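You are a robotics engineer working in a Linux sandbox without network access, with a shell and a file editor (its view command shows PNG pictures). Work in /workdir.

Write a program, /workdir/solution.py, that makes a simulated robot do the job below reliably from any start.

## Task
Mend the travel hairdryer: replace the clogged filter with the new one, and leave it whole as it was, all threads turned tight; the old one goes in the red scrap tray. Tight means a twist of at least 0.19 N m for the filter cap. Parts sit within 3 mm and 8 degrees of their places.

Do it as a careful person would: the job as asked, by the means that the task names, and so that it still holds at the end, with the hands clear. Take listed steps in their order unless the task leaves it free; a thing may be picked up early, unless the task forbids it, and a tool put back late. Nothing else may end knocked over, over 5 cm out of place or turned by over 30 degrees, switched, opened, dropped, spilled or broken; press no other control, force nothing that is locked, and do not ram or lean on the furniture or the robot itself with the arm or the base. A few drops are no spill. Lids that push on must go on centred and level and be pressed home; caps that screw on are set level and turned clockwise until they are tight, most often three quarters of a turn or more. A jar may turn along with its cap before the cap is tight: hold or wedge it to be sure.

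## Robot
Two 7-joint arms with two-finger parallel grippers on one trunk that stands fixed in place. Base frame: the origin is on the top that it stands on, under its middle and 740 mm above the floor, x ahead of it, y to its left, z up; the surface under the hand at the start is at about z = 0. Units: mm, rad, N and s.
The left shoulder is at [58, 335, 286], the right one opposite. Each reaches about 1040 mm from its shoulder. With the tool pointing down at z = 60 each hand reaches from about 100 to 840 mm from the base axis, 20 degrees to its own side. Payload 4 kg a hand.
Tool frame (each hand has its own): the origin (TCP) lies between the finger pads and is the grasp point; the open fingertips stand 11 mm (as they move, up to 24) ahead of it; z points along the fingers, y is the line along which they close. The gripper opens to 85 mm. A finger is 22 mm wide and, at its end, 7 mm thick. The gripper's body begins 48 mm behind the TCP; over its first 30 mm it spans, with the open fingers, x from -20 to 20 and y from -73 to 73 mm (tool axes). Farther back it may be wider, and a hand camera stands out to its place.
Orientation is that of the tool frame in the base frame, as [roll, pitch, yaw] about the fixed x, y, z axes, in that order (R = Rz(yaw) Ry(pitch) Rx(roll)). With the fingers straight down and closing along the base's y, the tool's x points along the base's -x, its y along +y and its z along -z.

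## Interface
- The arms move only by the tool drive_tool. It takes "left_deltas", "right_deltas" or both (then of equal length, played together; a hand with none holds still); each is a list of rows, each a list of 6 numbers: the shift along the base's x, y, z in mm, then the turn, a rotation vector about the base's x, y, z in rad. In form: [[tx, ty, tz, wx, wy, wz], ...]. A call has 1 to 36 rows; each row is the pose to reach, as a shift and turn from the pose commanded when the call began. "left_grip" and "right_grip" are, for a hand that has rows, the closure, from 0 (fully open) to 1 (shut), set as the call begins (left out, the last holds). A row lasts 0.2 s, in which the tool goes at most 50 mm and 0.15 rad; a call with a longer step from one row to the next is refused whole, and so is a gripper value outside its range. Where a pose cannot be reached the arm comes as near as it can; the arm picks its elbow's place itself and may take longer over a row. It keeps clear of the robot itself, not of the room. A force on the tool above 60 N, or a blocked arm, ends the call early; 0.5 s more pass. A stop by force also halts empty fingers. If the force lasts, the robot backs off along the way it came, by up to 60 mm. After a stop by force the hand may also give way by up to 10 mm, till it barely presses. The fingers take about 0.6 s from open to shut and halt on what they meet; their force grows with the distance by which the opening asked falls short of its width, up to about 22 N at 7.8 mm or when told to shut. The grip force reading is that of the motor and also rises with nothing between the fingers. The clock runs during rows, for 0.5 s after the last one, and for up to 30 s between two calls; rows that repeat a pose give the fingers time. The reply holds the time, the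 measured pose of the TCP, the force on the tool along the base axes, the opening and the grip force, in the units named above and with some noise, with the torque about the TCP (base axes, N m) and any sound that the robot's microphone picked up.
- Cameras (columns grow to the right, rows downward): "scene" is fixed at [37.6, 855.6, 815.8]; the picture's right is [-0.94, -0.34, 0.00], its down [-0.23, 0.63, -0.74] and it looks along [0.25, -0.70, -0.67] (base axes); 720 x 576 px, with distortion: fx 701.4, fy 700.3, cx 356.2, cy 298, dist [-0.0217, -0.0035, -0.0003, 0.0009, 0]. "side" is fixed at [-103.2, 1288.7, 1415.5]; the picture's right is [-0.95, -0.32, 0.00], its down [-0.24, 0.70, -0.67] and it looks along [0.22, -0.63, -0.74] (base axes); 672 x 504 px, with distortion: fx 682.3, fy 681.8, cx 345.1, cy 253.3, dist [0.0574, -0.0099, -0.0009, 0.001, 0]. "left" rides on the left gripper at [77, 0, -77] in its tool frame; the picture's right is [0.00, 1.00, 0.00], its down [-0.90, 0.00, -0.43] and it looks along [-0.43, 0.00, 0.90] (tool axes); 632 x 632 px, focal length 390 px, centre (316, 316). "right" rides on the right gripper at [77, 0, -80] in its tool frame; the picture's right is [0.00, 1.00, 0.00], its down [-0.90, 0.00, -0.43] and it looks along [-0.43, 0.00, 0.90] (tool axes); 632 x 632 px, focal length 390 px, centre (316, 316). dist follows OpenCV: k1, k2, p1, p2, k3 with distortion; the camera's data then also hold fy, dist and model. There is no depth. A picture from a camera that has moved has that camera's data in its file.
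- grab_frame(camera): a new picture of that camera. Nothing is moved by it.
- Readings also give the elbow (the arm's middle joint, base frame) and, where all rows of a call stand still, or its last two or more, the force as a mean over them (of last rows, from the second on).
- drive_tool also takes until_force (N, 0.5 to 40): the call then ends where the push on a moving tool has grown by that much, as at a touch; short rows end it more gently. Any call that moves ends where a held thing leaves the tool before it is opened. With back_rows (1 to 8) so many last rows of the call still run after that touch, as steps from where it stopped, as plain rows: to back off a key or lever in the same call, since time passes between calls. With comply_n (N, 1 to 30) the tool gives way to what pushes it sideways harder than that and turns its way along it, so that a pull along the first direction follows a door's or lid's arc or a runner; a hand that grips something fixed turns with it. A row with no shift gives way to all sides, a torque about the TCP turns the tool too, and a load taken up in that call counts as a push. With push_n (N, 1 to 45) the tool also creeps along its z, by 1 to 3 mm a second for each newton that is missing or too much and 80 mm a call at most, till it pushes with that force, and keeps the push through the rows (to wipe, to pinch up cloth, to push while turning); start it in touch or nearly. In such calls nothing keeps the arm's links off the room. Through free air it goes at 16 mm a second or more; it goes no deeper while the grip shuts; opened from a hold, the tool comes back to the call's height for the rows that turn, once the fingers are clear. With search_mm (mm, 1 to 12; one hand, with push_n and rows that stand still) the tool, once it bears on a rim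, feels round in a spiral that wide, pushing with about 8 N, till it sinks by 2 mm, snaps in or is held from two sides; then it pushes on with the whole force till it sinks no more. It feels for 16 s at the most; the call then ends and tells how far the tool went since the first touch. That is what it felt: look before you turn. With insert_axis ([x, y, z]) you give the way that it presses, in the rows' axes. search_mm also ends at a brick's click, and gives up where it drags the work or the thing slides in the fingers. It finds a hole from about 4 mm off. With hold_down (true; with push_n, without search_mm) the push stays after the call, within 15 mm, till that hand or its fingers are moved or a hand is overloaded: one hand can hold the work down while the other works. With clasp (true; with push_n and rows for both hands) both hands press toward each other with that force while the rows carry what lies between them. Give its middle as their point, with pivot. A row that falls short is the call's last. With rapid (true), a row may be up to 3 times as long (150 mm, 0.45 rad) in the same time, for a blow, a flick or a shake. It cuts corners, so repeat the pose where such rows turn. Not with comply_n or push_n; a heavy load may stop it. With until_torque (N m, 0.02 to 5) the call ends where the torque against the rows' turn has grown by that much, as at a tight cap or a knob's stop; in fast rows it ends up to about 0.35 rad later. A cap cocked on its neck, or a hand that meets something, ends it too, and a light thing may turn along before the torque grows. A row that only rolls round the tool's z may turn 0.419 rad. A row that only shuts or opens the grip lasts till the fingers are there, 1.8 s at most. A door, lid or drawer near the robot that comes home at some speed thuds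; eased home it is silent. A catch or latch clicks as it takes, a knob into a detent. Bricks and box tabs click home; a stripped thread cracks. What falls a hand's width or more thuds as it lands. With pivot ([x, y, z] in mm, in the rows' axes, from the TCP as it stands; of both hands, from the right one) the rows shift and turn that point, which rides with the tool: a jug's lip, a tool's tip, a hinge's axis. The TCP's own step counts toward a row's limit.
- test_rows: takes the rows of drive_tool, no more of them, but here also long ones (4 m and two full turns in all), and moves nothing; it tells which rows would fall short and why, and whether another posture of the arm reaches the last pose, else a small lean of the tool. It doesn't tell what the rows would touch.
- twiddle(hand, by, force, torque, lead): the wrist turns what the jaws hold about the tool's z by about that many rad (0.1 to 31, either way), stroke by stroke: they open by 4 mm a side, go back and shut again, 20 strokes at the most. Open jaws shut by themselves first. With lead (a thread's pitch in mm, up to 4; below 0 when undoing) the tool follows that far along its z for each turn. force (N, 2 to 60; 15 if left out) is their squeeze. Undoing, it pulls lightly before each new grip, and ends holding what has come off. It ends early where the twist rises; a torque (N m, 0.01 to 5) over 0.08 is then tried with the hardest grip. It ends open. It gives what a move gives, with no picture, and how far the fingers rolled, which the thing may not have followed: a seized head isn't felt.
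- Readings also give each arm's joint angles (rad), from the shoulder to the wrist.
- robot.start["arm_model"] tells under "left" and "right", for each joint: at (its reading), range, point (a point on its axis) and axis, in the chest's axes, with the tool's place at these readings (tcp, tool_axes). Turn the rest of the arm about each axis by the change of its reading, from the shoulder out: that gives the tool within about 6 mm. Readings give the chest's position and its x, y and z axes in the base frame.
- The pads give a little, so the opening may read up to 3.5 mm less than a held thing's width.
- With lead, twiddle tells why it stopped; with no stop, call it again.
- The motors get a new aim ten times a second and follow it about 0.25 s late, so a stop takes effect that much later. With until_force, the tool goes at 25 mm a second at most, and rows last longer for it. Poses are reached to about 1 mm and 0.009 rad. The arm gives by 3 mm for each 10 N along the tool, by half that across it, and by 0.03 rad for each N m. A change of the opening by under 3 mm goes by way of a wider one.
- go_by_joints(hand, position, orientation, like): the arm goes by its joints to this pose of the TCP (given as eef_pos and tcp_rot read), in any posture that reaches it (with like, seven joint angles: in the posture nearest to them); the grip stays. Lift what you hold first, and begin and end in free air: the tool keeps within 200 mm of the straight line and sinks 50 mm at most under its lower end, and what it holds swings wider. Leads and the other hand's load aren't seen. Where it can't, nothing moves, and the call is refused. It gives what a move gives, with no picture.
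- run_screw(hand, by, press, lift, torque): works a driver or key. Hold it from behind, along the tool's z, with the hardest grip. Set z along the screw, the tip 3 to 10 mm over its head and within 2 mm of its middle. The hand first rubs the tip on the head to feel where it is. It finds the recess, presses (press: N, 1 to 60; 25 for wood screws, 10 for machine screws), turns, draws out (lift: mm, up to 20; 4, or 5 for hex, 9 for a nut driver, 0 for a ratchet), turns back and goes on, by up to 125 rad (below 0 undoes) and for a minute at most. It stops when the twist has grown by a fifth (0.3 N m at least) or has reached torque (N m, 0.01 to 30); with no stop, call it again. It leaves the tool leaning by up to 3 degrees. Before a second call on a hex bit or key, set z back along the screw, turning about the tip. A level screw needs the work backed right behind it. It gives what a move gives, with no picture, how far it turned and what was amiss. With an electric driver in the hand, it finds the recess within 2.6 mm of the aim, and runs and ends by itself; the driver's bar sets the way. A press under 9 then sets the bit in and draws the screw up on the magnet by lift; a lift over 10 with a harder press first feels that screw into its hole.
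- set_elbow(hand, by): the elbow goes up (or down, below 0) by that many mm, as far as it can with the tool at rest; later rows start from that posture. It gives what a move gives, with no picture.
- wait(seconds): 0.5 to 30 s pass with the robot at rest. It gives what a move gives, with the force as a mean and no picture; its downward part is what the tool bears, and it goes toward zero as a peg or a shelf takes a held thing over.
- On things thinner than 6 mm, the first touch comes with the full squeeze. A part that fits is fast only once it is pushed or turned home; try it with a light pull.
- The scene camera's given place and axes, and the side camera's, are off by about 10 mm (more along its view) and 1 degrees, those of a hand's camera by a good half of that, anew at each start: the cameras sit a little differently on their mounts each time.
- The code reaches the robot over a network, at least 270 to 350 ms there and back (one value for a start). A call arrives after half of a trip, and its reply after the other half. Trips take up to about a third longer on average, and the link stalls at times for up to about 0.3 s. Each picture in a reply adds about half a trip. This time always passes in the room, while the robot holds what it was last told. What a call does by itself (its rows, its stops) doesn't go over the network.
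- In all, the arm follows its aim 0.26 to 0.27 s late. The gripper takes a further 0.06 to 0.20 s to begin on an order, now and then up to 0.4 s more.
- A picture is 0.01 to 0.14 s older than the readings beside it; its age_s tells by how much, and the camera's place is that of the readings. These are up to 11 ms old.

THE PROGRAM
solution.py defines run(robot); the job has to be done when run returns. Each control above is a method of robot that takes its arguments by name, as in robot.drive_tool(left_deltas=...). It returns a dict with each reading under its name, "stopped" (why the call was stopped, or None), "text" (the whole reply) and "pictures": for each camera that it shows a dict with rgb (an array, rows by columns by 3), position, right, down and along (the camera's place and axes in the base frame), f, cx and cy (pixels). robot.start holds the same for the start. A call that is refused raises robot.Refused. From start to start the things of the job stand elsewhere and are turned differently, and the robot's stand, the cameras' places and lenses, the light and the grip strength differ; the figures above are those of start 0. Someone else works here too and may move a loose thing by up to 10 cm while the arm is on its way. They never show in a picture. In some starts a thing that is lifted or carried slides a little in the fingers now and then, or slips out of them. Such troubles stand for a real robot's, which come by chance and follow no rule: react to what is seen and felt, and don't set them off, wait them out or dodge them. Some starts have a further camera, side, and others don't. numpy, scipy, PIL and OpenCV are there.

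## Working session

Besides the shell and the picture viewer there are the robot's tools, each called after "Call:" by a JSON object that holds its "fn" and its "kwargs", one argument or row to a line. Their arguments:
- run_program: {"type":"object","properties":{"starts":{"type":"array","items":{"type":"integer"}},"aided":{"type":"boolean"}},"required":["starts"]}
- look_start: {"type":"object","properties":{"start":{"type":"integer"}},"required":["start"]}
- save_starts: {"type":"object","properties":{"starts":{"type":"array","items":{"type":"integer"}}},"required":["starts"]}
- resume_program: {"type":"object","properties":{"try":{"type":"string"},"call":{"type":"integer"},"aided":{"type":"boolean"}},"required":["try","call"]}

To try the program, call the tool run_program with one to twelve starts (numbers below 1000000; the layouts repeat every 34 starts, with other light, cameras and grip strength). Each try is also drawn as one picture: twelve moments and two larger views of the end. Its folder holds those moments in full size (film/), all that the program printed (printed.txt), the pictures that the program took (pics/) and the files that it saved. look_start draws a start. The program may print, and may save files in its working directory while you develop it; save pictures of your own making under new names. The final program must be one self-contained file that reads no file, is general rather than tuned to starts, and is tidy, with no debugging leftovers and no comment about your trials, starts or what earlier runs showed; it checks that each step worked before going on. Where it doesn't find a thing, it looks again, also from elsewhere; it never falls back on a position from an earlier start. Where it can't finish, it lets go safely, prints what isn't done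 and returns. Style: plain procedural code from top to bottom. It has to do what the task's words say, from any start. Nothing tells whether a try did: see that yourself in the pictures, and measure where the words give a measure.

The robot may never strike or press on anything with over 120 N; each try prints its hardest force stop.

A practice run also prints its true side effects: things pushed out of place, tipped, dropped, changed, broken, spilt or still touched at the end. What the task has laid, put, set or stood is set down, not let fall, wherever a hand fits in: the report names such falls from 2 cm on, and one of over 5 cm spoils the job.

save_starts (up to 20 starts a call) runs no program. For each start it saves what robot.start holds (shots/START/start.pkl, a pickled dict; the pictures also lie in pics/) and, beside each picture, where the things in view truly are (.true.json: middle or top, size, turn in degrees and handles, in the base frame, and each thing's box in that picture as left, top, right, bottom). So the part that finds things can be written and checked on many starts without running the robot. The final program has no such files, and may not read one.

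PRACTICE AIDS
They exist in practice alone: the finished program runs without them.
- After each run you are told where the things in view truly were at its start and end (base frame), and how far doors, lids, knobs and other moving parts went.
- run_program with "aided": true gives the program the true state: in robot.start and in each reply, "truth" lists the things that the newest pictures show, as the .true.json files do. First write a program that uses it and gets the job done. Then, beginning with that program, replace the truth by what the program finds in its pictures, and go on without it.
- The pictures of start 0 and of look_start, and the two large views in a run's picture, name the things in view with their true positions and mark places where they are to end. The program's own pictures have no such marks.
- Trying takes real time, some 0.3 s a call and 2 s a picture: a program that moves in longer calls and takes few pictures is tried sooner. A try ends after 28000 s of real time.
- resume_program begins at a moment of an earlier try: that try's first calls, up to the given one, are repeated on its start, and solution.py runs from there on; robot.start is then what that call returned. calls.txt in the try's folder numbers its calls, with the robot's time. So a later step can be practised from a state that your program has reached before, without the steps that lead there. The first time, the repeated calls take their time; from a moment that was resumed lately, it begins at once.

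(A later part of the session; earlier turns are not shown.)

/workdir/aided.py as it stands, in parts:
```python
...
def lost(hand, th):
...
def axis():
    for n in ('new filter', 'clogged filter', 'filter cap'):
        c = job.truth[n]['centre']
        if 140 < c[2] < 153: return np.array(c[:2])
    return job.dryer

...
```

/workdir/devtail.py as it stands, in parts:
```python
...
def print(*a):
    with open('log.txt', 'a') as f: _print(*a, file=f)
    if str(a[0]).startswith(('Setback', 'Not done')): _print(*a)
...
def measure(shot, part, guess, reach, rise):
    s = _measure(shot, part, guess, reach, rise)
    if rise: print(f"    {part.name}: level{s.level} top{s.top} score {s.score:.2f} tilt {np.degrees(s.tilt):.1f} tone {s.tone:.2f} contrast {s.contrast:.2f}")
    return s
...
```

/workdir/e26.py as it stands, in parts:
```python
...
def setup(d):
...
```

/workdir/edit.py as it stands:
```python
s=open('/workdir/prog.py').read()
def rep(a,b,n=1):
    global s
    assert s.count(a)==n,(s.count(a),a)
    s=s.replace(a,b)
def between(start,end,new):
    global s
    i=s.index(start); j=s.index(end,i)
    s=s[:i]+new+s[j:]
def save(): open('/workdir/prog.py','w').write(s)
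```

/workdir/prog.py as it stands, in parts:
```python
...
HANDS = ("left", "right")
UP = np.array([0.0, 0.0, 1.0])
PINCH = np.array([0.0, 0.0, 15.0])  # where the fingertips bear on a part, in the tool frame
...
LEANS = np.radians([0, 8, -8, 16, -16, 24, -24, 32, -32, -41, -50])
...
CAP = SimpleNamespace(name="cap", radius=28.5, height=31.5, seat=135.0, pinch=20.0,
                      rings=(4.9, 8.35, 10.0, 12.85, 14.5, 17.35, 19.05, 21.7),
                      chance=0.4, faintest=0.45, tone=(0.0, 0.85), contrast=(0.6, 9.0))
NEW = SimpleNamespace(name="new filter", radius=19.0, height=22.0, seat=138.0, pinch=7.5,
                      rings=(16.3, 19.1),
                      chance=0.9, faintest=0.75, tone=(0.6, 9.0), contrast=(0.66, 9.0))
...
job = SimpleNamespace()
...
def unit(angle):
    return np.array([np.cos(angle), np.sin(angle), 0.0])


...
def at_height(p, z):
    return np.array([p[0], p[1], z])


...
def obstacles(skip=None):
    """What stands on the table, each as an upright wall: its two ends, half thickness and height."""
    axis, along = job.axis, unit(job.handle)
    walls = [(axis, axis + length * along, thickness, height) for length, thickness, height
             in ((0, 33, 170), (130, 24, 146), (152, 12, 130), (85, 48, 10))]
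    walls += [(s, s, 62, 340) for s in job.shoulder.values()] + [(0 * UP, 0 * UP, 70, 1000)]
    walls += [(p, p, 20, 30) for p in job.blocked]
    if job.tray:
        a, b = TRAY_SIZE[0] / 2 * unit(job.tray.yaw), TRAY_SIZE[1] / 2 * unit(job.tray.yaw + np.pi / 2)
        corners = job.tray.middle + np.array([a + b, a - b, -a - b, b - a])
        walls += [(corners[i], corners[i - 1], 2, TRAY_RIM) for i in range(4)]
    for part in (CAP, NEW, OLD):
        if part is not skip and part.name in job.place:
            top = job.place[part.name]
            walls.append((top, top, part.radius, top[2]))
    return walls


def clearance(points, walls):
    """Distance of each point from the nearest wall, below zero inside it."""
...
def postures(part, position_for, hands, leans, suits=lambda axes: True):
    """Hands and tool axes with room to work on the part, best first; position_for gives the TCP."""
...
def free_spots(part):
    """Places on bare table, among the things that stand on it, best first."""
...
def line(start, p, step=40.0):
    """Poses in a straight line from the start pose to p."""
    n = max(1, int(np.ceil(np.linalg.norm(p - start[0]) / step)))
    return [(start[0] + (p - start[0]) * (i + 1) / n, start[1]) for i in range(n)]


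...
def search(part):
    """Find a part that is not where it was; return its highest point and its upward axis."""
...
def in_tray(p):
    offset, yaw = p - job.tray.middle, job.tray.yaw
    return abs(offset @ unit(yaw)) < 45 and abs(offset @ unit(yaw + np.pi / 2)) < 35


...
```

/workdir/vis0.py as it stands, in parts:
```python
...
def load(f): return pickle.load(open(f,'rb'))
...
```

View /workdir/my/t.png

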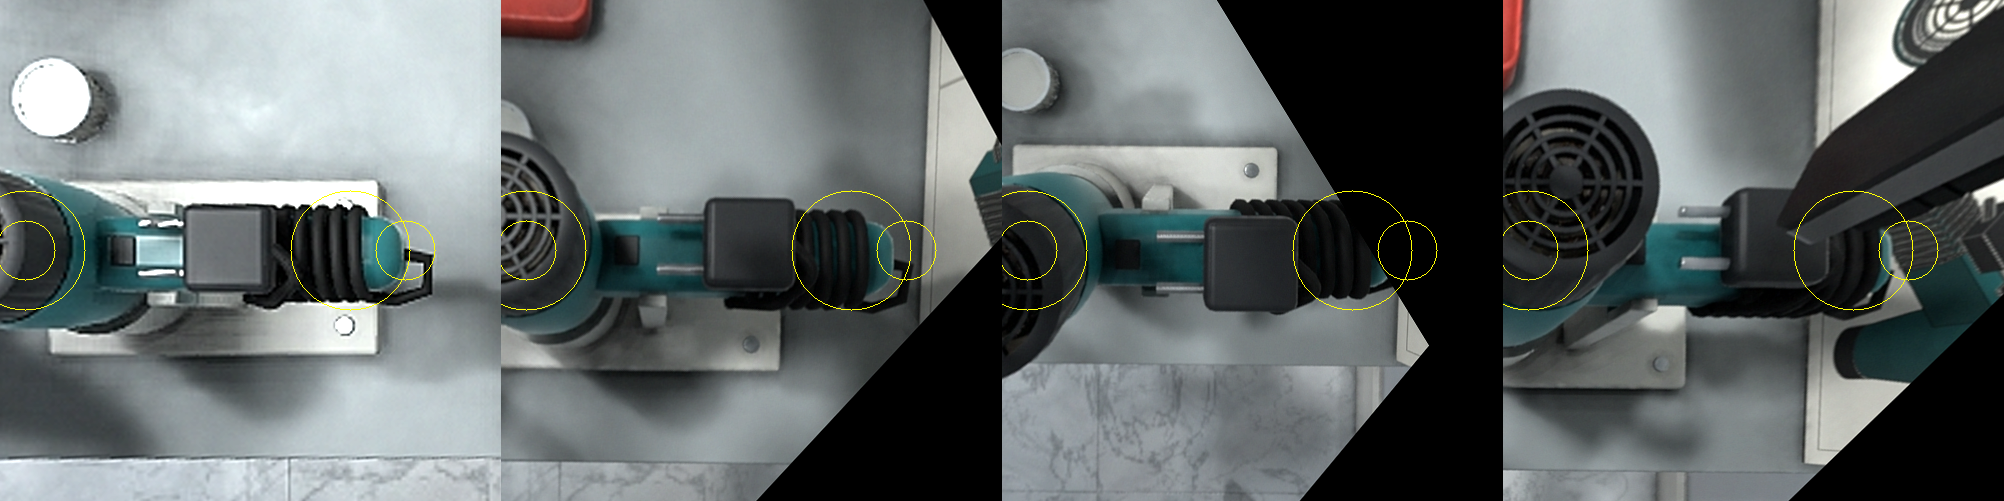

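```bash
cd /workdir && python - <<'EOF'
from edit import *
rep('(152, 12, 130)','(150, 16, 130)')
save()
EOF
cat prog.py devtail.py > solution.py && python -c "import solution" && cat st.py | head -40
```

```text
import sys,re,glob,numpy as np
def vec(s): return np.array([float(x) for x in s.replace(',',' ').split()])
for d in sys.argv[1:]:
    L=open(d+'/log.txt').read().split('\n')
    ins=sum('touch<lower_on_neck<fit' in l for l in L)
    tw=[re.search(r'rolled: ([-\d.]+)',l).group(1)[:5] for l in L if 'twidd' in l and 'rolled' in l]
    slides=[];p=None;low=[]
    for i,l in enumerate(L):
        m=re.search(r' p\[([^\]]*)\]',l)
        if m: p=vec(m.group(1))
        m=re.match(r'    ([a-z ]+): level\[([^\]]*)\] top\[([^\]]*)\] score ([\d.-]+) tilt ([\d.]+)',l)
        if m:
            top=vec(m.group(3)); sc=float(m.group(4))
            if 'look' in L[i-1] and ('bring_over_neck<' in L[i-1] or 'look<fit_new' in L[i-1]) and 'confirm' not in L[i-1]:
                slides.append(round(top[2]-p[2]-(5 if m.group(1)=='cap' else -7.5),1))
            if sc<(0.7 if m.group(1)=='cap' else 1.1): low.append((m.group(1)[:3],sc))
    fin=[l for l in L if l.startswith('    cap')][-1]
    m=re.search(r'top\[([^\]]*)\].*tilt ([\d.]+)',fin)
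    snd=[re.search(r"[^'\[]*(sound|heard)[^'\]]*",l).group(0) for l in L if re.search('sound|heard',l)]
    print(d[5:],'ins',ins,'tw',tw,'slide',[float(s) for s in slides if abs(s)>1.8],'low',low,'fin',vec(m.group(1))[2],m.group(2),'tests',sum(' test ' in l for l in L),'oor',sum('out of reach' in l and 'set_e' not in l for l in L),'unw',sum('go_by' in l for l in L),snd or '')
```

Call:
{"fn": "run_program", "kwargs": {
  "starts": [7,102,105,107,110,111,117,119,121,124,128,132]
}}

```text
start 7: the program ran to its end; ended at 343 s after 126 calls; force stops 0; side effects: none; picture: runs/023_start7/film.png
truly, at the start (base frame, mm): new filter middle [334.0, 229.0, 11.0], turned -91.0 degrees; filter cap middle [203.0, 303.0, 151.0], turned 0.0 degrees; clogged filter middle [203.0, 303.0, 149.0], turned 0.0 degrees; scrap tray top [178.0, 127.0, 4.0], turned -79.0 degrees; long pin row middle [265.0, -17.0, 14.0], turned -94.0 degrees; long pin row middle [265.0, -62.0, 14.0], turned -90.0 degrees; travel dryer middle [268.0, 303.0, 77.0], turned 0.0 degrees; short pin row middle [265.0, -107.0, 14.0], turned -86.0 degrees; dryer leaflet middle [582.0, 189.0, 133.0], turned -90.0 degrees; long pin row middle [265.0, -152.0, 14.0], turned -94.0 degrees; long pin row middle [182.0, -37.0, 14.0], turned -94.0 degrees; short pin row middle [265.0, -197.0, 14.0], turned -90.0 degrees; red scrap tray middle [178.0, 127.0, 13.0], turned -79.0 degrees; hairbrush leaflet middle [581.0, -267.0, 133.0], turned -90.0 degrees; brush body middle [182.0, -197.0, 7.0], turned -90.0 degrees; long pin row middle [265.0, -242.0, 14.0], turned -86.0 degrees
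truly, at the end (base frame, mm): new filter middle [204.0, 303.0, 149.0], turned 23.0 degrees; filter cap middle [204.0, 303.0, 151.0], turned 171.0 degrees; clogged filter middle [177.0, 123.0, 15.0], turned -12.0 degrees; scrap tray top [178.0, 127.0, 4.0], turned -79.0 degrees; travel dryer middle [269.0, 304.0, 77.0], turned 0.0 degrees; red scrap tray middle [178.0, 127.0, 13.0], turned -79.0 degrees; long pin row middle [265.0, -17.0, 14.0], turned -94.0 degrees; dryer leaflet middle [582.0, 189.0, 133.0], turned -90.0 degrees; long pin row middle [182.0, -37.0, 14.0], turned -94.0 degrees
Setback: the cap is not where it was

start 102: the program ran to its end; ended at 402 s after 162 calls; force stops 0; side effects: none; picture: runs/023_start102/film.png
truly, at the start (base frame, mm): new filter middle [302.0, 376.0, 11.0], turned -34.0 degrees; filter cap middle [203.0, 303.0, 151.0], turned 0.0 degrees; clogged filter middle [203.0, 303.0, 149.0], turned 0.0 degrees; scrap tray top [225.0, 138.0, 4.0], turned -98.0 degrees; long pin row middle [265.0, -17.0, 14.0], turned -94.0 degrees; long pin row middle [265.0, -62.0, 14.0], turned -90.0 degrees; dryer leaflet middle [566.0, 179.0, 133.0], turned -95.0 degrees; short pin row middle [265.0, -107.0, 14.0], turned -86.0 degrees; long pin row middle [265.0, -152.0, 14.0], turned -94.0 degrees; long pin row middle [182.0, -37.0, 14.0], turned -94.0 degrees; red scrap tray middle [225.0, 138.0, 13.0], turned -98.0 degrees; short pin row middle [265.0, -197.0, 14.0], turned -90.0 degrees; travel dryer middle [268.0, 303.0, 77.0], turned 0.0 degrees; brush body middle [182.0, -197.0, 7.0], turned -90.0 degrees; long pin row middle [265.0, -242.0, 14.0], turned -86.0 degrees; hairbrush leaflet middle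 [581.0, -267.0, 133.0], turned -90.0 degrees
truly, at the end (base frame, mm): new filter middle [204.0, 303.0, 149.0], turned 166.0 degrees; filter cap middle [204.0, 303.0, 151.0], turned 5.0 degrees; clogged filter middle [227.0, 138.0, 15.0], turned -47.0 degrees; scrap tray top [225.0, 138.0, 4.0], turned -98.0 degrees; travel dryer middle [269.0, 304.0, 77.0], turned 0.0 degrees; red scrap tray middle [225.0, 138.0, 13.0], turned -98.0 degrees; dryer leaflet middle [566.0, 179.0, 133.0], turned -95.0 degrees; long pin row middle [265.0, -17.0, 14.0], turned -94.0 degrees; long pin row middle [182.0, -37.0, 14.0], turned -94.0 degrees
Setback: the new filter has to be taken again from straight above

start 105: the program ran to its end; ended at 322 s after 120 calls; force stops 0; side effects: none; picture: runs/023_start105/film.png
truly, at the start (base frame, mm): new filter middle [39.0, 584.0, 11.0], turned 145.0 degrees; filter cap middle [153.0, 553.0, 151.0], turned 0.0 degrees; clogged filter middle [153.0, 553.0, 149.0], turned 0.0 degrees; scrap tray top [207.0, 389.0, 4.0], turned -149.0 degrees; hairbrush leaflet middle [531.0, -17.0, 133.0], turned -90.0 degrees; travel dryer middle [218.0, 553.0, 77.0], turned 0.0 degrees; long pin row middle [215.0, 8.0, 14.0], turned -86.0 degrees; short pin row middle [215.0, 53.0, 14.0], turned -90.0 degrees
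truly, at the end (base frame, mm): new filter middle [155.0, 553.0, 149.0], turned 102.0 degrees; filter cap middle [154.0, 553.0, 151.0], turned 0.0 degrees; clogged filter middle [206.0, 395.0, 15.0], turned 58.0 degrees; scrap tray top [207.0, 389.0, 4.0], turned -149.0 degrees; travel dryer middle [219.0, 553.0, 77.0], turned 0.0 degrees; red scrap tray middle [207.0, 389.0, 13.0], turned -149.0 degrees; dryer leaflet middle [490.0, 441.0, 133.0], turned -91.0 degrees; peg block middle [207.0, -192.0, 10.0], turned -90.0 degrees; long pin row middle [215.0, 233.0, 14.0], turned -94.0 degrees; long pin row middle [132.0, 213.0, 14.0], turned -94.0 degrees

start 107: the program ran to its end; ended at 378 s after 121 calls; force stops 0; side effects: none; picture: runs/023_start107/film.png
truly, at the start (base frame, mm): new filter middle [64.0, 586.0, 11.0], turned -123.0 degrees; filter cap middle [153.0, 553.0, 151.0], turned 0.0 degrees; clogged filter middle [153.0, 553.0, 149.0], turned 0.0 degrees; scrap tray top [204.0, 422.0, 4.0], turned -159.0 degrees; hairbrush leaflet middle [531.0, -17.0, 133.0], turned -90.0 degrees; travel dryer middle [218.0, 553.0, 77.0], turned 0.0 degrees; short pin row middle [215.0, 53.0, 14.0], turned -90.0 degrees; long pin row middle [215.0, 8.0, 14.0], turned -86.0 degrees; long pin row middle [215.0, 98.0, 14.0], turned -94.0 degrees; short pin row middle [215.0, 143.0, 14.0], turned -86.0 degrees; brush grip middle [213.0, -85.0, 9.0], turned -85.0 degrees; long pin row middle [215.0, 188.0, 14.0], turned -90.0 degrees; long pin row middle [215.0, 233.0, 14.0], turned -94.0 degrees; brush body middle [132.0, 53.0, 7.0], turned -90.0 degrees; peg block middle [207.0, -192.0, 10.0], turned -90.0 degrees; long pin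 row middle [132.0, 213.0, 14.0], turned -94.0 degrees
truly, at the end (base frame, mm): new filter middle [154.0, 554.0, 149.0], turned 145.0 degrees; filter cap middle [153.0, 553.0, 151.0], turned -148.0 degrees; clogged filter middle [205.0, 419.0, 15.0], turned 71.0 degrees; scrap tray top [204.0, 422.0, 4.0], turned -159.0 degrees; travel dryer middle [218.0, 553.0, 77.0], turned 0.0 degrees; red scrap tray middle [204.0, 422.0, 13.0], turned -159.0 degrees; peg block middle [207.0, -192.0, 10.0], turned -90.0 degrees; long pin row middle [215.0, 233.0, 14.0], turned -94.0 degrees; long pin row middle [132.0, 213.0, 14.0], turned -94.0 degrees; dryer leaflet middle [531.0, 433.0, 133.0], turned -90.0 degrees

start 110: the program ran to its end; ended at 359 s after 118 calls; force stops 0; side effects: none; picture: runs/023_start110/film.png
truly, at the start (base frame, mm): new filter middle [333.0, 185.0, 11.0], turned -98.0 degrees; filter cap middle [203.0, 303.0, 151.0], turned 0.0 degrees; clogged filter middle [203.0, 303.0, 149.0], turned 0.0 degrees; scrap tray top [210.0, 138.0, 4.0], turned -104.0 degrees; long pin row middle [265.0, -17.0, 14.0], turned -94.0 degrees; long pin row middle [265.0, -62.0, 14.0], turned -90.0 degrees; dryer leaflet middle [575.0, 174.0, 133.0], turned -88.0 degrees; short pin row middle [265.0, -107.0, 14.0], turned -86.0 degrees; long pin row middle [265.0, -152.0, 14.0], turned -94.0 degrees; long pin row middle [182.0, -37.0, 14.0], turned -94.0 degrees; red scrap tray middle [210.0, 138.0, 13.0], turned -104.0 degrees; short pin row middle [265.0, -197.0, 14.0], turned -90.0 degrees; travel dryer middle [268.0, 303.0, 77.0], turned 0.0 degrees; hairbrush leaflet middle [581.0, -267.0, 133.0], turned -90.0 degrees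; brush body middle [182.0, -197.0, 7.0], turned -90.0 degrees; long pin row middle [265.0, -242.0, 14.0], turned -86.0 degrees
truly, at the end (base frame, mm): new filter middle [204.0, 302.0, 149.0], turned 144.0 degrees; filter cap middle [204.0, 303.0, 151.0], turned 58.0 degrees; clogged filter middle [210.0, 137.0, 15.0], turned 129.0 degrees; scrap tray top [210.0, 138.0, 4.0], turned -104.0 degrees; travel dryer middle [269.0, 303.0, 77.0], turned 0.0 degrees; red scrap tray middle [210.0, 138.0, 13.0], turned -104.0 degrees; long pin row middle [265.0, -17.0, 14.0], turned -94.0 degrees; dryer leaflet middle [575.0, 174.0, 133.0], turned -88.0 degrees; long pin row middle [182.0, -37.0, 14.0], turned -94.0 degrees

start 111: the program ran to its end; ended at 389 s after 145 calls; force stops 0; side effects: none; picture: runs/023_start111/film.png
truly, at the start (base frame, mm): new filter middle [301.0, 376.0, 11.0], turned -95.0 degrees; filter cap middle [203.0, 303.0, 151.0], turned 0.0 degrees; clogged filter middle [203.0, 303.0, 149.0], turned 0.0 degrees; scrap tray top [230.0, 184.0, 4.0], turned 113.0 degrees; dryer leaflet middle [569.0, 181.0, 133.0], turned -87.0 degrees; long pin row middle [265.0, -17.0, 14.0], turned -94.0 degrees; long pin row middle [265.0, -62.0, 14.0], turned -90.0 degrees; travel dryer middle [268.0, 303.0, 77.0], turned 0.0 degrees; red scrap tray middle [230.0, 184.0, 13.0], turned 113.0 degrees; short pin row middle [265.0, -107.0, 14.0], turned -86.0 degrees; long pin row middle [182.0, -37.0, 14.0], turned -94.0 degrees; long pin row middle [265.0, -152.0, 14.0], turned -94.0 degrees; short pin row middle [265.0, -197.0, 14.0], turned -90.0 degrees; brush body middle [182.0, -197.0, 7.0], turned -90.0 degrees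; long pin row middle [265.0, -242.0, 14.0], turned -86.0 degrees; hairbrush leaflet middle [581.0, -267.0, 133.0], turned -90.0 degrees
truly, at the end (base frame, mm): new filter middle [203.0, 304.0, 149.0], turned 107.0 degrees; filter cap middle [204.0, 303.0, 151.0], turned -143.0 degrees; clogged filter middle [232.0, 186.0, 15.0], turned -7.0 degrees; scrap tray top [230.0, 184.0, 4.0], turned 113.0 degrees; travel dryer middle [269.0, 303.0, 77.0], turned 0.0 degrees; red scrap tray middle [230.0, 184.0, 13.0], turned 113.0 degrees; long pin row middle [265.0, -17.0, 14.0], turned -94.0 degrees; dryer leaflet middle [569.0, 181.0, 133.0], turned -87.0 degrees; long pin row middle [182.0, -37.0, 14.0], turned -94.0 degrees
Setback: the new filter has to be taken again from straight above

start 117: the program ran to its end; ended at 405 s after 158 calls; force stops 0; side effects: none; picture: runs/023_start117/film.png
truly, at the start (base frame, mm): new filter middle [275.0, 433.0, 11.0], turned -16.0 degrees; filter cap middle [153.0, 553.0, 151.0], turned 0.0 degrees; clogged filter middle [153.0, 553.0, 149.0], turned 0.0 degrees; scrap tray top [31.0, 498.0, 4.0], turned 79.0 degrees; hairbrush leaflet middle [531.0, -17.0, 133.0], turned -90.0 degrees; travel dryer middle [218.0, 553.0, 77.0], turned 0.0 degrees; red scrap tray middle [31.0, 498.0, 13.0], turned 79.0 degrees; long pin row middle [215.0, 98.0, 14.0], turned -94.0 degrees; short pin row middle [215.0, 53.0, 14.0], turned -90.0 degrees; short pin row middle [215.0, 143.0, 14.0], turned -86.0 degrees; long pin row middle [215.0, 8.0, 14.0], turned -86.0 degrees; long pin row middle [215.0, 188.0, 14.0], turned -90.0 degrees; long pin row middle [215.0, 233.0, 14.0], turned -94.0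 degrees
truly, at the end (base frame, mm): new filter middle [155.0, 552.0, 149.0], turned 10.0 degrees; filter cap middle [154.0, 553.0, 151.0], turned -146.0 degrees; clogged filter middle [32.0, 497.0, 15.0], turned -88.0 degrees; scrap tray top [31.0, 498.0, 4.0], turned 79.0 degrees; travel dryer middle [219.0, 553.0, 77.0], turned 0.0 degrees; red scrap tray middle [31.0, 498.0, 13.0], turned 79.0 degrees; dryer leaflet middle [494.0, 439.0, 133.0], turned -89.0 degrees; peg block middle [207.0, -192.0, 10.0], turned -90.0 degrees; long pin row middle [215.0, 233.0, 14.0], turned -94.0 degrees; long pin row middle [132.0, 213.0, 14.0], turned -94.0 degrees
Setback: the new filter is not where it was
Setback: the new filter has to be taken again from straight above

start 119: the program ran to its end; ended at 403 s after 162 calls; force stops 0; side effects: none; picture: runs/023_start119/film.png
truly, at the start (base frame, mm): new filter middle [212.0, 383.0, 11.0], turned 142.0 degrees; filter cap middle [153.0, 553.0, 151.0], turned 0.0 degrees; clogged filter middle [153.0, 553.0, 149.0], turned 0.0 degrees; scrap tray top [42.0, 504.0, 4.0], turned 180.0 degrees; hairbrush leaflet middle [531.0, -17.0, 133.0], turned -90.0 degrees; short pin row middle [215.0, 53.0, 14.0], turned -90.0 degrees; long pin row middle [215.0, 98.0, 14.0], turned -94.0 degrees; long pin row middle [215.0, 8.0, 14.0], turned -86.0 degrees; travel dryer middle [218.0, 553.0, 77.0], turned 0.0 degrees; short pin row middle [215.0, 143.0, 14.0], turned -86.0 degrees; long pin row middle [215.0, 188.0, 14.0], turned -90.0 degrees; brush grip middle [213.0, -85.0, 9.0], turned -85.0 degrees; long pin row middle [215.0, 233.0, 14.0], turned -94.0 degrees; brush body middle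 [132.0, 53.0, 7.0], turned -90.0 degrees
truly, at the end (base frame, mm): new filter middle [153.0, 554.0, 149.0], turned -73.0 degrees; filter cap middle [154.0, 554.0, 151.0], turned -163.0 degrees; clogged filter middle [40.0, 505.0, 15.0], turned 57.0 degrees; scrap tray top [42.0, 504.0, 4.0], turned 180.0 degrees; travel dryer middle [219.0, 553.0, 77.0], turned 0.0 degrees; red scrap tray middle [42.0, 504.0, 13.0], turned 180.0 degrees; peg block middle [207.0, -192.0, 10.0], turned -90.0 degrees; long pin row middle [215.0, 233.0, 14.0], turned -94.0 degrees; dryer leaflet middle [520.0, 430.0, 133.0], turned -94.0 degrees; long pin row middle [132.0, 213.0, 14.0], turned -94.0 degrees
Setback: the new filter is not where it was
Setback: the new filter has to be taken again from straight above

start 121: the program ran to its end; ended at 400 s after 153 calls; force stops 0; side effects: none; picture: runs/023_start121/film.png
truly, at the start (base frame, mm): new filter middle [348.0, 477.0, 11.0], turned 77.0 degrees; filter cap middle [153.0, 553.0, 151.0], turned 0.0 degrees; clogged filter middle [153.0, 553.0, 149.0], turned 0.0 degrees; scrap tray top [205.0, 365.0, 4.0], turned -73.0 degrees; hairbrush leaflet middle [531.0, -17.0, 133.0], turned -90.0 degrees; travel dryer middle [218.0, 553.0, 77.0], turned 0.0 degrees; short pin row middle [215.0, 53.0, 14.0], turned -90.0 degrees; long pin row middle [215.0, 98.0, 14.0], turned -94.0 degrees; long pin row middle [215.0, 8.0, 14.0], turned -86.0 degrees; short pin row middle [215.0, 143.0, 14.0], turned -86.0 degrees; long pin row middle [215.0, 188.0, 14.0], turned -90.0 degrees; brush grip middle [213.0, -85.0, 9.0], turned -85.0 degrees; long pin row middle [215.0, 233.0, 14.0], turned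 -94.0 degrees; brush body middle [132.0, 53.0, 7.0], turned -90.0 degrees; long pin row middle [132.0, 213.0, 14.0], turned -94.0 degrees; peg block middle [207.0, -192.0, 10.0], turned -90.0 degrees
truly, at the end (base frame, mm): new filter middle [153.0, 554.0, 149.0], turned -149.0 degrees; filter cap middle [153.0, 553.0, 151.0], turned -163.0 degrees; clogged filter middle [212.0, 363.0, 15.0], turned -52.0 degrees; scrap tray top [205.0, 365.0, 4.0], turned -73.0 degrees; travel dryer middle [218.0, 554.0, 77.0], turned 0.0 degrees; red scrap tray middle [205.0, 365.0, 13.0], turned -73.0 degrees; dryer leaflet middle [510.0, 440.0, 133.0], turned -92.0 degrees; peg block middle [207.0, -192.0, 10.0], turned -90.0 degrees; long pin row middle [215.0, 233.0, 14.0], turned -94.0 degrees; long pin row middle [132.0, 213.0, 14.0], turned -94.0 degrees
Setback: the cap has shifted in the fingers

start 124: the program ran to its end; ended at 334 s after 132 calls; force stops 0; side effects: none; picture: runs/023_start124/film.png
truly, at the start (base frame, mm): new filter middle [199.0, 65.0, 11.0], turned 36.0 degrees; filter cap middle [203.0, 303.0, 151.0], turned 0.0 degrees; clogged filter middle [203.0, 303.0, 149.0], turned 0.0 degrees; scrap tray top [196.0, 178.0, 4.0], turned -14.0 degrees; dryer leaflet middle [581.0, 183.0, 133.0], turned -90.0 degrees; long pin row middle [265.0, -17.0, 14.0], turned -94.0 degrees; travel dryer middle [268.0, 303.0, 77.0], turned 0.0 degrees; long pin row middle [265.0, -62.0, 14.0], turned -90.0 degrees; short pin row middle [265.0, -107.0, 14.0], turned -86.0 degrees; red scrap tray middle [196.0, 178.0, 13.0], turned -14.0 degrees; long pin row middle [182.0, -37.0, 14.0], turned -94.0 degrees; long pin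 row middle [265.0, -152.0, 14.0], turned -94.0 degrees; hairbrush leaflet middle [581.0, -267.0, 133.0], turned -90.0 degrees
truly, at the end (base frame, mm): new filter middle [205.0, 303.0, 149.0], turned 9.0 degrees; filter cap middle [204.0, 303.0, 151.0], turned -35.0 degrees; clogged filter middle [197.0, 178.0, 15.0], turned 4.0 degrees; scrap tray top [196.0, 178.0, 4.0], turned -14.0 degrees; travel dryer middle [269.0, 303.0, 77.0], turned 0.0 degrees; red scrap tray middle [196.0, 178.0, 13.0], turned -14.0 degrees; long pin row middle [265.0, -17.0, 14.0], turned -94.0 degrees; dryer leaflet middle [581.0, 183.0, 133.0], turned -90.0 degrees; long pin row middle [182.0, -37.0, 14.0], turned -94.0 degrees
Setback: the cap is not where it was

start 128: the program ran to its end; ended at 435 s after 174 calls; force stops 0; side effects: none; picture: runs/023_start128/film.png
truly, at the start (base frame, mm): new filter middle [153.0, 629.0, 11.0], turned 77.0 degrees; filter cap middle [153.0, 553.0, 151.0], turned 0.0 degrees; clogged filter middle [153.0, 553.0, 149.0], turned 0.0 degrees; scrap tray top [189.0, 419.0, 4.0], turned -71.0 degrees; hairbrush leaflet middle [531.0, -17.0, 133.0], turned -90.0 degrees; long pin row middle [215.0, 8.0, 14.0], turned -86.0 degrees; short pin row middle [215.0, 53.0, 14.0], turned -90.0 degrees; long pin row middle [215.0, 98.0, 14.0], turned -94.0 degrees; travel dryer middle [218.0, 553.0, 77.0], turned 0.0 degrees; short pin row middle [215.0, 143.0, 14.0], turned -86.0 degrees; brush grip middle [213.0, -85.0, 9.0], turned -85.0 degrees; long pin row middle [215.0, 188.0, 14.0], turned -90.0 degrees; brush body middle [132.0, 53.0, 7.0], turned -90.0 degrees; long pin row middle [215.0, 233.0, 14.0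], turned -94.0 degrees; peg block middle [207.0, -192.0, 10.0], turned -90.0 degrees
truly, at the end (base frame, mm): new filter middle [154.0, 552.0, 149.0], turned -108.0 degrees; filter cap middle [154.0, 553.0, 151.0], turned 137.0 degrees; clogged filter middle [188.0, 421.0, 15.0], turned -46.0 degrees; scrap tray top [189.0, 419.0, 4.0], turned -71.0 degrees; travel dryer middle [219.0, 553.0, 77.0], turned 0.0 degrees; red scrap tray middle [189.0, 419.0, 13.0], turned -71.0 degrees; dryer leaflet middle [462.0, 430.0, 133.0], turned -87.0 degrees; peg block middle [207.0, -192.0, 10.0], turned -90.0 degrees; long pin row middle [215.0, 233.0, 14.0], turned -94.0 degrees; long pin row middle [132.0, 213.0, 14.0], turned -94.0 degrees
Setback: the new filter has to be taken again from straight above
Setback: the cap is not where it was
Setback: the cap has to be taken again from straight above

start 132: the program ran to its end; ended at 337 s after 121 calls; force stops 0; side effects: none; picture: runs/023_start132/film.png
truly, at the start (base frame, mm): new filter middle [96.0, 631.0, 11.0], turned -45.0 degrees; filter cap middle [153.0, 553.0, 151.0], turned 0.0 degrees; clogged filter middle [153.0, 553.0, 149.0], turned 0.0 degrees; scrap tray top [237.0, 428.0, 4.0], turned -104.0 degrees; hairbrush leaflet middle [531.0, -17.0, 133.0], turned -90.0 degrees; travel dryer middle [218.0, 553.0, 77.0], turned 0.0 degrees; long pin row middle [215.0, 8.0, 14.0], turned -86.0 degrees; short pin row middle [215.0, 53.0, 14.0], turned -90.0 degrees; long pin row middle [215.0, 98.0, 14.0], turned -94.0 degrees; brush grip middle [213.0, -85.0, 9.0], turned -85.0 degrees; short pin row middle [215.0, 143.0, 14.0], turned -86.0 degrees; long pin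 row middle [215.0, 188.0, 14.0], turned -90.0 degrees; peg block middle [207.0, -192.0, 10.0], turned -90.0 degrees; brush body middle [132.0, 53.0, 7.0], turned -90.0 degrees; long pin row middle [215.0, 233.0, 14.0], turned -94.0 degrees; long pin row middle [132.0, 213.0, 14.0], turned -94.0 degrees
truly, at the end (base frame, mm): new filter middle [153.0, 553.0, 149.0], turned -75.0 degrees; filter cap middle [154.0, 553.0, 151.0], turned -150.0 degrees; clogged filter middle [240.0, 428.0, 15.0], turned -84.0 degrees; scrap tray top [237.0, 428.0, 4.0], turned -104.0 degrees; travel dryer middle [219.0, 553.0, 77.0], turned 0.0 degrees; red scrap tray middle [237.0, 428.0, 13.0], turned -104.0 degrees; dryer leaflet middle [449.0, 424.0, 133.0], turned -91.0 degrees; peg block middle [207.0, -192.0, 10.0], turned -90.0 degrees; long pin row middle [215.0, 233.0, 14.0], turned -94.0 degrees; long pin row middle [132.0, 213.0, 14.0], turned -94.0 degrees
```

```bash
cd /workdir && python st.py runs/023_* | cut -c1-260; for f in $(grep -l -E "not where it was|has moved" runs/023_*/log.txt); do echo $f; grep -E -B3 -A14 "Setback: .*(not where|has moved)" $f | grep -E "Setback|round|confirm|level" | grep -v "\[\]" | cut -c1-150 | head -8; done; grep -h "twidd.*screw_cap" runs/023_start7/log.txt | cut -c1-500
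```

```text
023_start102 ins 2 tw ['-10.8', '9.39'] slide [] low [('cap', 0.53), ('cap', 0.45), ('cap', 0.47), ('cap', 0.4), ('cap', 0.69), ('cap', 0.47), ('cap', 0.37), ('cap', 0.36), ('cap', 0.6), ('cap', 0.46), ('cap', 0.4), ('cap', 0.4), ('cap', 0.58), ('cap', 0.59), 
023_start105 ins 1 tw ['-12.2', '9.128'] slide [] low [('cap', 0.47), ('cap', 0.44), ('cap', 0.42), ('cap', 0.41), ('cap', 0.67), ('cap', 0.52), ('cap', 0.51), ('cap', 0.44), ('cap', 0.44), ('cap', 0.64), ('cap', 0.61), ('cap', 0.57), ('cap', 0.39), ('cap', 0.
023_start107 ins 1 tw ['-12.2', '15.18', '3.159'] slide [] low [('cap', 0.67), ('cap', 0.5), ('cap', 0.42), ('cap', 0.42), ('cap', 0.45), ('cap', 0.59), ('cap', 0.5), ('cap', 0.53), ('cap', 0.44), ('cap', 0.69), ('cap', 0.55), ('cap', 0.38), ('cap', 0.33), ('c
023_start110 ins 1 tw ['-10.8', '14.83', '0.035'] slide [] low [('cap', 0.67), ('cap', 0.61), ('cap', 0.53), ('cap', 0.52), ('cap', 0.49), ('cap', 0.64), ('cap', 0.48), ('cap', 0.38), ('cap', 0.35), ('cap', 0.68), ('cap', 0.66), ('cap', 0.41), ('cap', 0.36), (
023_start111 ins 1 tw ['-10.8', '11.88'] slide [] low [('cap', 0.52), ('cap', 0.55), ('cap', 0.41), ('cap', 0.42), ('cap', 0.69), ('cap', 0.48), ('cap', 0.4), ('cap', 0.37), ('cap', 0.59), ('cap', 0.51), ('cap', 0.39), ('cap', 0.4), ('cap', 0.61), ('cap', 0.59
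023_start117 ins 1 tw ['-12.2', '12.25'] slide [-2.2, -2.5] low [('cap', 0.63), ('cap', 0.48), ('cap', 0.49), ('cap', 0.42), ('cap', 0.46), ('cap', 0.56), ('cap', 0.62), ('cap', 0.51), ('cap', 0.46), ('cap', 0.54), ('cap', 0.6), ('cap', 0.66), ('cap', 0.55), (
023_start119 ins 1 tw ['-12.2', '12.06'] slide [] low [('cap', 0.67), ('cap', 0.48), ('cap', 0.43), ('cap', 0.41), ('cap', 0.4), ('cap', 0.65), ('cap', 0.53), ('cap', 0.5), ('cap', 0.53), ('cap', 0.69), ('cap', 0.63), ('cap', 0.52), ('cap', 0.39), ('cap', 0.65
023_start121 ins 2 tw ['-12.2', '12.16'] slide [-2.6, 4.9, 5.2, 5.3] low [('cap', 0.68), ('cap', 0.48), ('cap', 0.42), ('cap', 0.42), ('cap', 0.45), ('cap', 0.69), ('cap', 0.63), ('cap', 0.51), ('cap', 0.52), ('cap', 0.53), ('cap', 0.6), ('cap', 0.59), ('cap',
023_start124 ins 1 tw ['-10.8', '9.215'] slide [] low [('cap', 0.63), ('cap', 0.58), ('cap', 0.51), ('cap', 0.46), ('cap', 0.38), ('cap', 0.59), ('cap', 0.54), ('cap', 0.37), ('cap', 0.33), ('cap', 0.62), ('cap', 0.41), ('cap', 0.39), ('cap', 0.48), ('cap', 0.
023_start128 ins 1 tw ['-12.2', '12.06'] slide [] low [('cap', 0.44), ('cap', 0.53), ('cap', 0.43), ('cap', 0.43), ('cap', 0.39), ('cap', 0.51), ('cap', 0.44), ('cap', 0.55), ('cap', 0.49), ('cap', 0.62), ('cap', 0.53), ('cap', 0.55), ('cap', 0.4), ('cap', 0.6
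023_start132 ins 2 tw ['-12.2', '12.06'] slide [] low [('cap', 0.44), ('cap', 0.41), ('cap', 0.42), ('cap', 0.41), ('cap', 0.35), ('cap', 0.61), ('cap', 0.5), ('cap', 0.52), ('cap', 0.43), ('cap', 0.41), ('cap', 0.61), ('cap', 0.56), ('cap', 0.54), ('cap', 0.4
023_start7 ins 1 tw ['-10.8', '11.69'] slide [-2.0] low [('cap', 0.62), ('cap', 0.53), ('cap', 0.45), ('cap', 0.42), ('cap', 0.63), ('cap', 0.37), ('cap', 0.47), ('cap', 0.38), ('cap', 0.51), ('cap', 0.42), ('cap', 0.37), ('cap', 0.4), ('cap', 0.35), ('cap', 0
runs/023_start117/log.txt
#63 look left look<confirm<pick_up
    new filter: level[267.4 435.5  21.9] top[265.3 434.   18.8] score 0.12 tilt 2.5 tone 1.75 contrast 1.01
    new filter: level[265.9 435.9  22. ] top[265.4 435.6  21.3] score 0.12 tilt 3.8 tone 1.75 contrast 1.01
Setback: the new filter is not where it was
#66 199s drive rise<look_around<search l p[278.0, 432.9, 300.2] r[0.14, 0.7] w85.1 q[-0.5, -0.0, -0.0, 1.9, -0.0, 1.4, -0.2]  
#67 look left look<look_around<search
#68 202s drive look_around<search<locate l p[276.1, 432.9, 258.8] r[0.0, -0.26] w84.6 q[-0.4, -0.1, 0.0, 2.1, 0.0, 1.1, 0.7]  
#69 look left look<look_around<search
runs/023_start119/log.txt
#68 look left look<confirm<pick_up
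    new filter: level[200.2 371.1  22. ] top[207.  370.8  27.2] score 0.04 tilt 2.3 tone 0.99 contrast 0.99
    new filter: level[194.6 365.2  22. ] top[201.2 365.3  26.9] score 0.14 tilt 0.7 tone 0.96 contrast 1.02
Setback: the new filter is not where it was
#71 200s drive rise<look_around<search l p[214.9, 382.0, 299.7] r[0.41, -0.18] w85.1 q[0.3, -0.0, 0.4, 2.0, 0.1, 1.6, 0.3]  
#72 look left look<look_around<search
#73 202s drive look_around<search<locate l p[214.1, 382.3, 259.7] r[0.0, -0.38] w85.1 q[0.3, -0.4, 0.4, 2.3, 0.2, 1.2, 0.4]  
#74 look left look<look_around<search
runs/023_start124/log.txt
#95 look right look<confirm<pick_up
    cap: level[350.9 163.8  31.5] top[347.2 154.6  16.8] score 0.08 tilt 5.6 tone 1.32 contrast 0.99
    cap: level[353.8 181.9   2. ] top[356.  186.5  14.4] score 0.09 tilt 4.3 tone 1.11 contrast 0.99
Setback: the cap is not where it was
#98 227s drive rise<look_around<search r p[343.8, 173.3, 300.8] r[-0.01, 1.05] w85.3 q[1.0, 0.7, -0.2, 0.9, 0.1, 1.5, -0.1]  
#99 look right look<look_around<search
#100 230s drive look_around<search<locate r p[344.0, 173.5, 259.7] r[-0.0, 0.35] w85.3 q[1.1, 0.7, -0.0, 1.0, 0.0, 1.4, -0.7]  
#101 look right look<look_around<search
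runs/023_start128/log.txt
#118 look left look<confirm<pick_up
    cap: level[ 30.7 589.9  31.5] top[ 31.3 590.3  32.5] score 0.09 tilt 2.4 tone 1.42 contrast 1.07
    cap: level[ 44.3 600.7   2. ] top[ 49.5 603.9  17.8] score 0.11 tilt 20.2 tone 0.74 contrast 0.73
Setback: the cap is not where it was
#121 278s drive rise<look_around<search l p[31.9, 581.2, 300.1] r[-0.0, 0.63] w85.2 q[-0.4, -0.3, 1.0, 2.0, 0.3, 1.3, 0.7]  
#122 look left look<look_around<search
#123 280s drive look_around<search<locate l p[31.4, 582.0, 259.6] r[-0.0, 0.98] w85.2 q[-0.5, -0.2, 1.0, 2.1, 0.2, 1.1, 0.5]  
#124 look left look<look_around<search
runs/023_start7/log.txt
#93 look right look<confirm<pick_up
    cap: level[298.9 128.   31.5] top[299.  128.5  32.2] score 0.14 tilt 2.6 tone 0.23 contrast 0.49
    cap: level[292.7 116.    2. ] top[293.  118.1   5.2] score 0.14 tilt 0.3 tone 0.17 contrast 0.48
Setback: the cap is not where it was
#96 235s drive rise<look_around<search r p[311.4, 133.8, 300.0] r[-0.0, 1.6] w84.8 q[1.0, 0.6, -0.2, 1.1, 0.1, 1.5, 0.4]  
#97 look right look<look_around<search
#98 239s drive look_around<search<locate r p[311.5, 134.0, 260.2] r[0.0, 0.37] w84.8 q[1.1, 0.6, 0.1, 1.2, -0.0, 1.3, -0.7]  
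#99 look right look<look_around<search
#120 333s twidd twiddle<screw_cap_on<insist r p[202.4, 304.6, 169.0] r[0.0, -0.53] w70.6 q[1.4, 1.0, 0.2, 0.8, -0.1, 1.4, -1.8] the twist at the wrist rose to the torque asked for ['fingers rolled: 11.694', 'strokes: 6']
```

```bash
cd /workdir && cat > st.py <<'EOF'
import sys,re,glob,numpy as np
def vec(s): return np.array([float(x) for x in s.replace(',',' ').split()])
for d in sys.argv[1:]:
    L=open(d+'/log.txt').read().split('\n')
    ins=sum('touch<lower_on_neck<fit' in l for l in L)
    tw=[re.search(r'rolled: ([-\d.]+)',l).group(1)[:5]+('T' if 'torque asked' in l else '') for l in L if 'twidd' in l and 'rolled' in l]
    slides=[];p=None;moves=[];lost=None;who='';ev=[]
    for i,l in enumerate(L):
        m=re.search(r' p\[([^\]]*)\]',l)
        if m: p=vec(m.group(1))
        if ' look ' in l: who=l
        if 'not where it was' in l: lost=p
        m=re.match(r'    round ([a-z ]+) ([\d.]+) \[\(array\(\[([^\]]*)\]',l)
        if m:
            sc=[float(x) for x in re.findall(r'\), (?:np.float64\()?([\d.]+)\)',l)]
            if float(m.group(2))>100: ev.append(round(sum(sc)-0.4*len(sc),2))
            if lost is not None: q=vec(m.group(3)); moves.append(f'{m.group(1)} {lost[:2].round()}->{q[:2].round()} {np.hypot(*(q-lost)[:2]):.0f}'); lost=None
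        m=re.match(r'    ([a-z ]+): level\[([^\]]*)\] top\[([^\]]*)\] score ([\d.-]+) tilt ([\d.]+)',l)
        if m and 'look' in L[i-1] and ('bring_over_neck<' in who or 'look<fit_new' in who) and 'confirm' not in who and 'search' not in who and 'calibrate' not in who:
            slides.append(round(vec(m.group(3))[2]-p[2]-(5 if m.group(1)=='cap' else -7.5),1))
    fin=[l for l in L if l.startswith('    cap')][-1]
    m=re.search(r'top\[([^\]]*)\].*tilt ([\d.]+)',fin)
    snd=[re.search(r"[^'\[]*(sound|heard)[^'\]]*",l).group(0) for l in L if re.search('sound|heard',l)]
    print(d[5:],'ev',ev,'ins',ins,'tw',*tw,'slide',[float(s) for s in slides if abs(s)>2.5],'fin',vec(m.group(1))[2],m.group(2),'tests',sum(' test ' in l for l in L),'oor',sum('out of reach' in l and 'set_e' not in l for l in L),'unw',sum('go_by' in l for l in L),snd or '',*moves)
EOF
sed -i 's/    if rise: print/    if rise and rise != 15: print/' devtail.py
python st.py runs/023_*; grep -h "twidd.*screw_cap" runs/023_start107/log.txt runs/023_start110/log.txt | cut -c130-400
```

```text
023_start102 ev [1.33] ins 2 tw -10.8 9.39T slide [] fin 166.7 0.4 tests 0 oor 0 unw 0 
023_start105 ev [1.14] ins 1 tw -12.2 9.128T slide [] fin 166.6 0.4 tests 0 oor 0 unw 0 
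023_start107 ev [1.45] ins 1 tw -12.2 15.18 3.159T slide [] fin 166.8 0.3 tests 0 oor 0 unw 0 
023_start110 ev [1.02] ins 1 tw -10.8 14.83 0.035T slide [] fin 166.8 0.5 tests 0 oor 0 unw 0 
023_start111 ev [1.45] ins 1 tw -10.8 11.88T slide [] fin 166.8 0.7 tests 0 oor 0 unw 0 
023_start117 ev [1.01] ins 1 tw -12.2 12.25T slide [] fin 166.5 0.3 tests 1 oor 0 unw 0  new filter [278. 434.]->[228. 460.] 55
023_start119 ev [1.42] ins 1 tw -12.2 12.06T slide [] fin 166.7 0.3 tests 0 oor 0 unw 0  new filter [215. 383.]->[191. 320.] 67
023_start121 ev [1.19] ins 2 tw -12.2 12.16T slide [-2.6, 4.9, 5.2, 5.3] fin 166.7 0.4 tests 0 oor 0 unw 0 
023_start124 ev [0.95] ins 1 tw -10.8 9.215T slide [] fin 166.5 0.3 tests 0 oor 0 unw 0  cap [343. 173.]->[392. 148.] 55
023_start128 ev [1.47] ins 1 tw -12.2 12.06T slide [] fin 166.9 0.3 tests 0 oor 0 unw 0  cap [ 31. 582.]->[ 48. 535.] 51
023_start132 ev [0.86] ins 2 tw -12.2 12.06T slide [] fin 166.6 0.0 tests 0 oor 0 unw 0 
023_start7 ev [1.04] ins 1 tw -10.8 11.69T slide [] fin 166.8 0.9 tests 0 oor 0 unw 0  cap [311. 135.]->[274.  98.] 53
['fingers rolled: 15.184', 'strokes: 6']
he twist at the wrist rose to the torque asked for ['fingers rolled: 3.159', 'strokes: 4']
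 ['fingers rolled: 14.835', 'strokes: 6']
he twist at the wrist rose to the torque asked for ['fingers rolled: 0.035', 'strokes: 2']
```

```bash
cd /workdir && cat > e28.py <<'EOF'
import glob,sys,numpy as np,cv2,pickle,json
from multiprocessing import Pool
import prog as P, runlib as R
from prog import *
from e26 import setup
cv2.setNumThreads(1)
def reachable(part,top):
    for lean in LEANS:
        if postures(part,lambda axes: top-part.pinch*UP-axes@PINCH,HANDS,[lean]): return True
    return False
def one(d):
    T,L=setup(d); rng=np.random.default_rng(1); p0=job.place[NEW.name]
    cap=next(s for s in free_spots(CAP) if postures(CAP,lambda axes: s+11.5*UP-axes@PINCH,[job.worker],[0.0]))+31.5*UP
    edge=job.axis[1]+112; out=[]
    for part,home in ((NEW,p0),(CAP,cap)):
        job.place={CAP.name:cap} if part is NEW else {}
        n=0; bad=[]
        w=obstacles(); low=[x for i,x in enumerate(w) if i not in (1,2,3,4,5,6)]+[(s,s,47,340) for s in job.shoulder.values()]+[(0*UP,0*UP,55,340)]
        for k in range(400):
            top=home+rng.uniform(50,100)*unit(rng.uniform(0,6.283))
            o=top-job.axis
            if top[0]+part.radius>job.front+5 or top[1]>edge-part.radius or in_tray(top): continue
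            if clearance(np.array([at_height(top,5)]),low)[0]<part.radius+2: continue
            if np.hypot(max(0,abs(o[0]-42)-73),max(0,abs(o[1])-40))<part.radius+2: continue
            n+=1
            if not reachable(part,top): bad.append(o[:2].round())
            if n==50: break
        out.append((n,bad))
    return d,job.worker,cap,out
if __name__=='__main__':
    ds=sorted({r['d'] for r in pickle.load(open('my/e18.pkl','rb'))}|{'runs/023_start102','runs/023_start105','runs/023_start119'},key=lambda d:int(d.split('start')[1])%34)
    ds=list({int(d.split('start')[1])%34:d for d in ds}.values())
    res=Pool(2).map(one,ds); pickle.dump(res,open('my/e28.pkl','wb'))
    for d,w,cap,o in res: print(d[9:],w[0],cap[:2].round(),'filter %d/%d'%(len(o[0][1]),o[0][0]),'cap %d/%d'%(len(o[1][1]),o[1][0]),end=' | ')
    print(); print([np.mean([len(o[k][1])/o[k][0] for *_,o in res]) for k in (0,1)])
    im=np.full((2,560,560,3),255,np.uint8)
    for d,w,cap,o in res:
        k=int(w=='left'); cv2.rectangle(im[k],(220-31,180-40),(220+115,180+40),(0,0,0),1); cv2.line(im[k],(220,180),(220+161,180),(0,128,0),3)
        for j,c in ((0,(0,0,255)),(1,(255,0,0))):
            for b in o[j][1]: cv2.circle(im[k],(int(220+b[0]),int(180-b[1])),2,c,-1)
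    cv2.imwrite('my/t.png',np.hstack(im))
EOF
time python e28.py
```

```text
start102 r [353. 193.] filter 7/50 cap 0/50 | start1 r [293. 173.] filter 10/50 cap 0/50 | start2 r [363. 123.] filter 3/50 cap 0/50 | start105 l [303. 463.] filter 1/50 cap 15/50 | start5 l [303. 263.] filter 0/50 cap 0/50 | start6 l [323. 323.] filter 4/50 cap 0/50 | start41 r [313. 133.] filter 5/50 cap 0/50 | start8 r [333.  73.] filter 1/50 cap 0/50 | start43 r [123. 113.] filter 7/50 cap 0/50 | start10 r [313. 113.] filter 5/50 cap 0/50 | start12 r [233.  73.] filter 1/50 cap 0/50 | start13 r [313.  63.] filter 0/50 cap 0/50 | start14 r [293. 133.] filter 8/50 cap 0/50 | start15 l [303. 263.] filter 1/50 cap 0/50 | start16 r [243.  93.] filter 0/50 cap 0/50 | start119 l [303. 433.] filter 7/50 cap 0/50 | start18 r [343. 103.] filter 6/50 cap 0/50 | start19 l [333. 383.] filter 19/50 cap 2/50 | start20 r [273.  93.] filter 0/50 cap 0/50 | start21 r [323. 123.] filter 7/50 cap 0/50 | start22 r [343. 183.] filter 0/50 cap 0/50 | start23 l [303. 433.] filter 0/50 cap 7/50 | start24 r [323. 103.] filter 2/50 cap 0/50 | start25 r [253. 173.] filter 14/50 cap 1/50 | start26 l [ 33. 583.] filter 0/50 cap 0/50 | start27 r [363.  73.] filter 0/50 cap 0/50 | start28 r [343.  93.] filter 3/50 cap 0/50 | start29 r [333. 103.] filter 3/50 cap 0/50 | start30 l [ 23. 583.] filter 1/50 cap 0/50 | start31 r [353.  43.] filter 0/50 cap 0/50 | start32 r [293. 173.] filter 0/50 cap 1/50 | start33 r [323. 103.] filter 1/50 cap 0/50 | 
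[np.float64(0.07250000000000001), np.float64(0.01625)]
real	2m0.567s
user	3m49.400s
sys	0m1.565s
```

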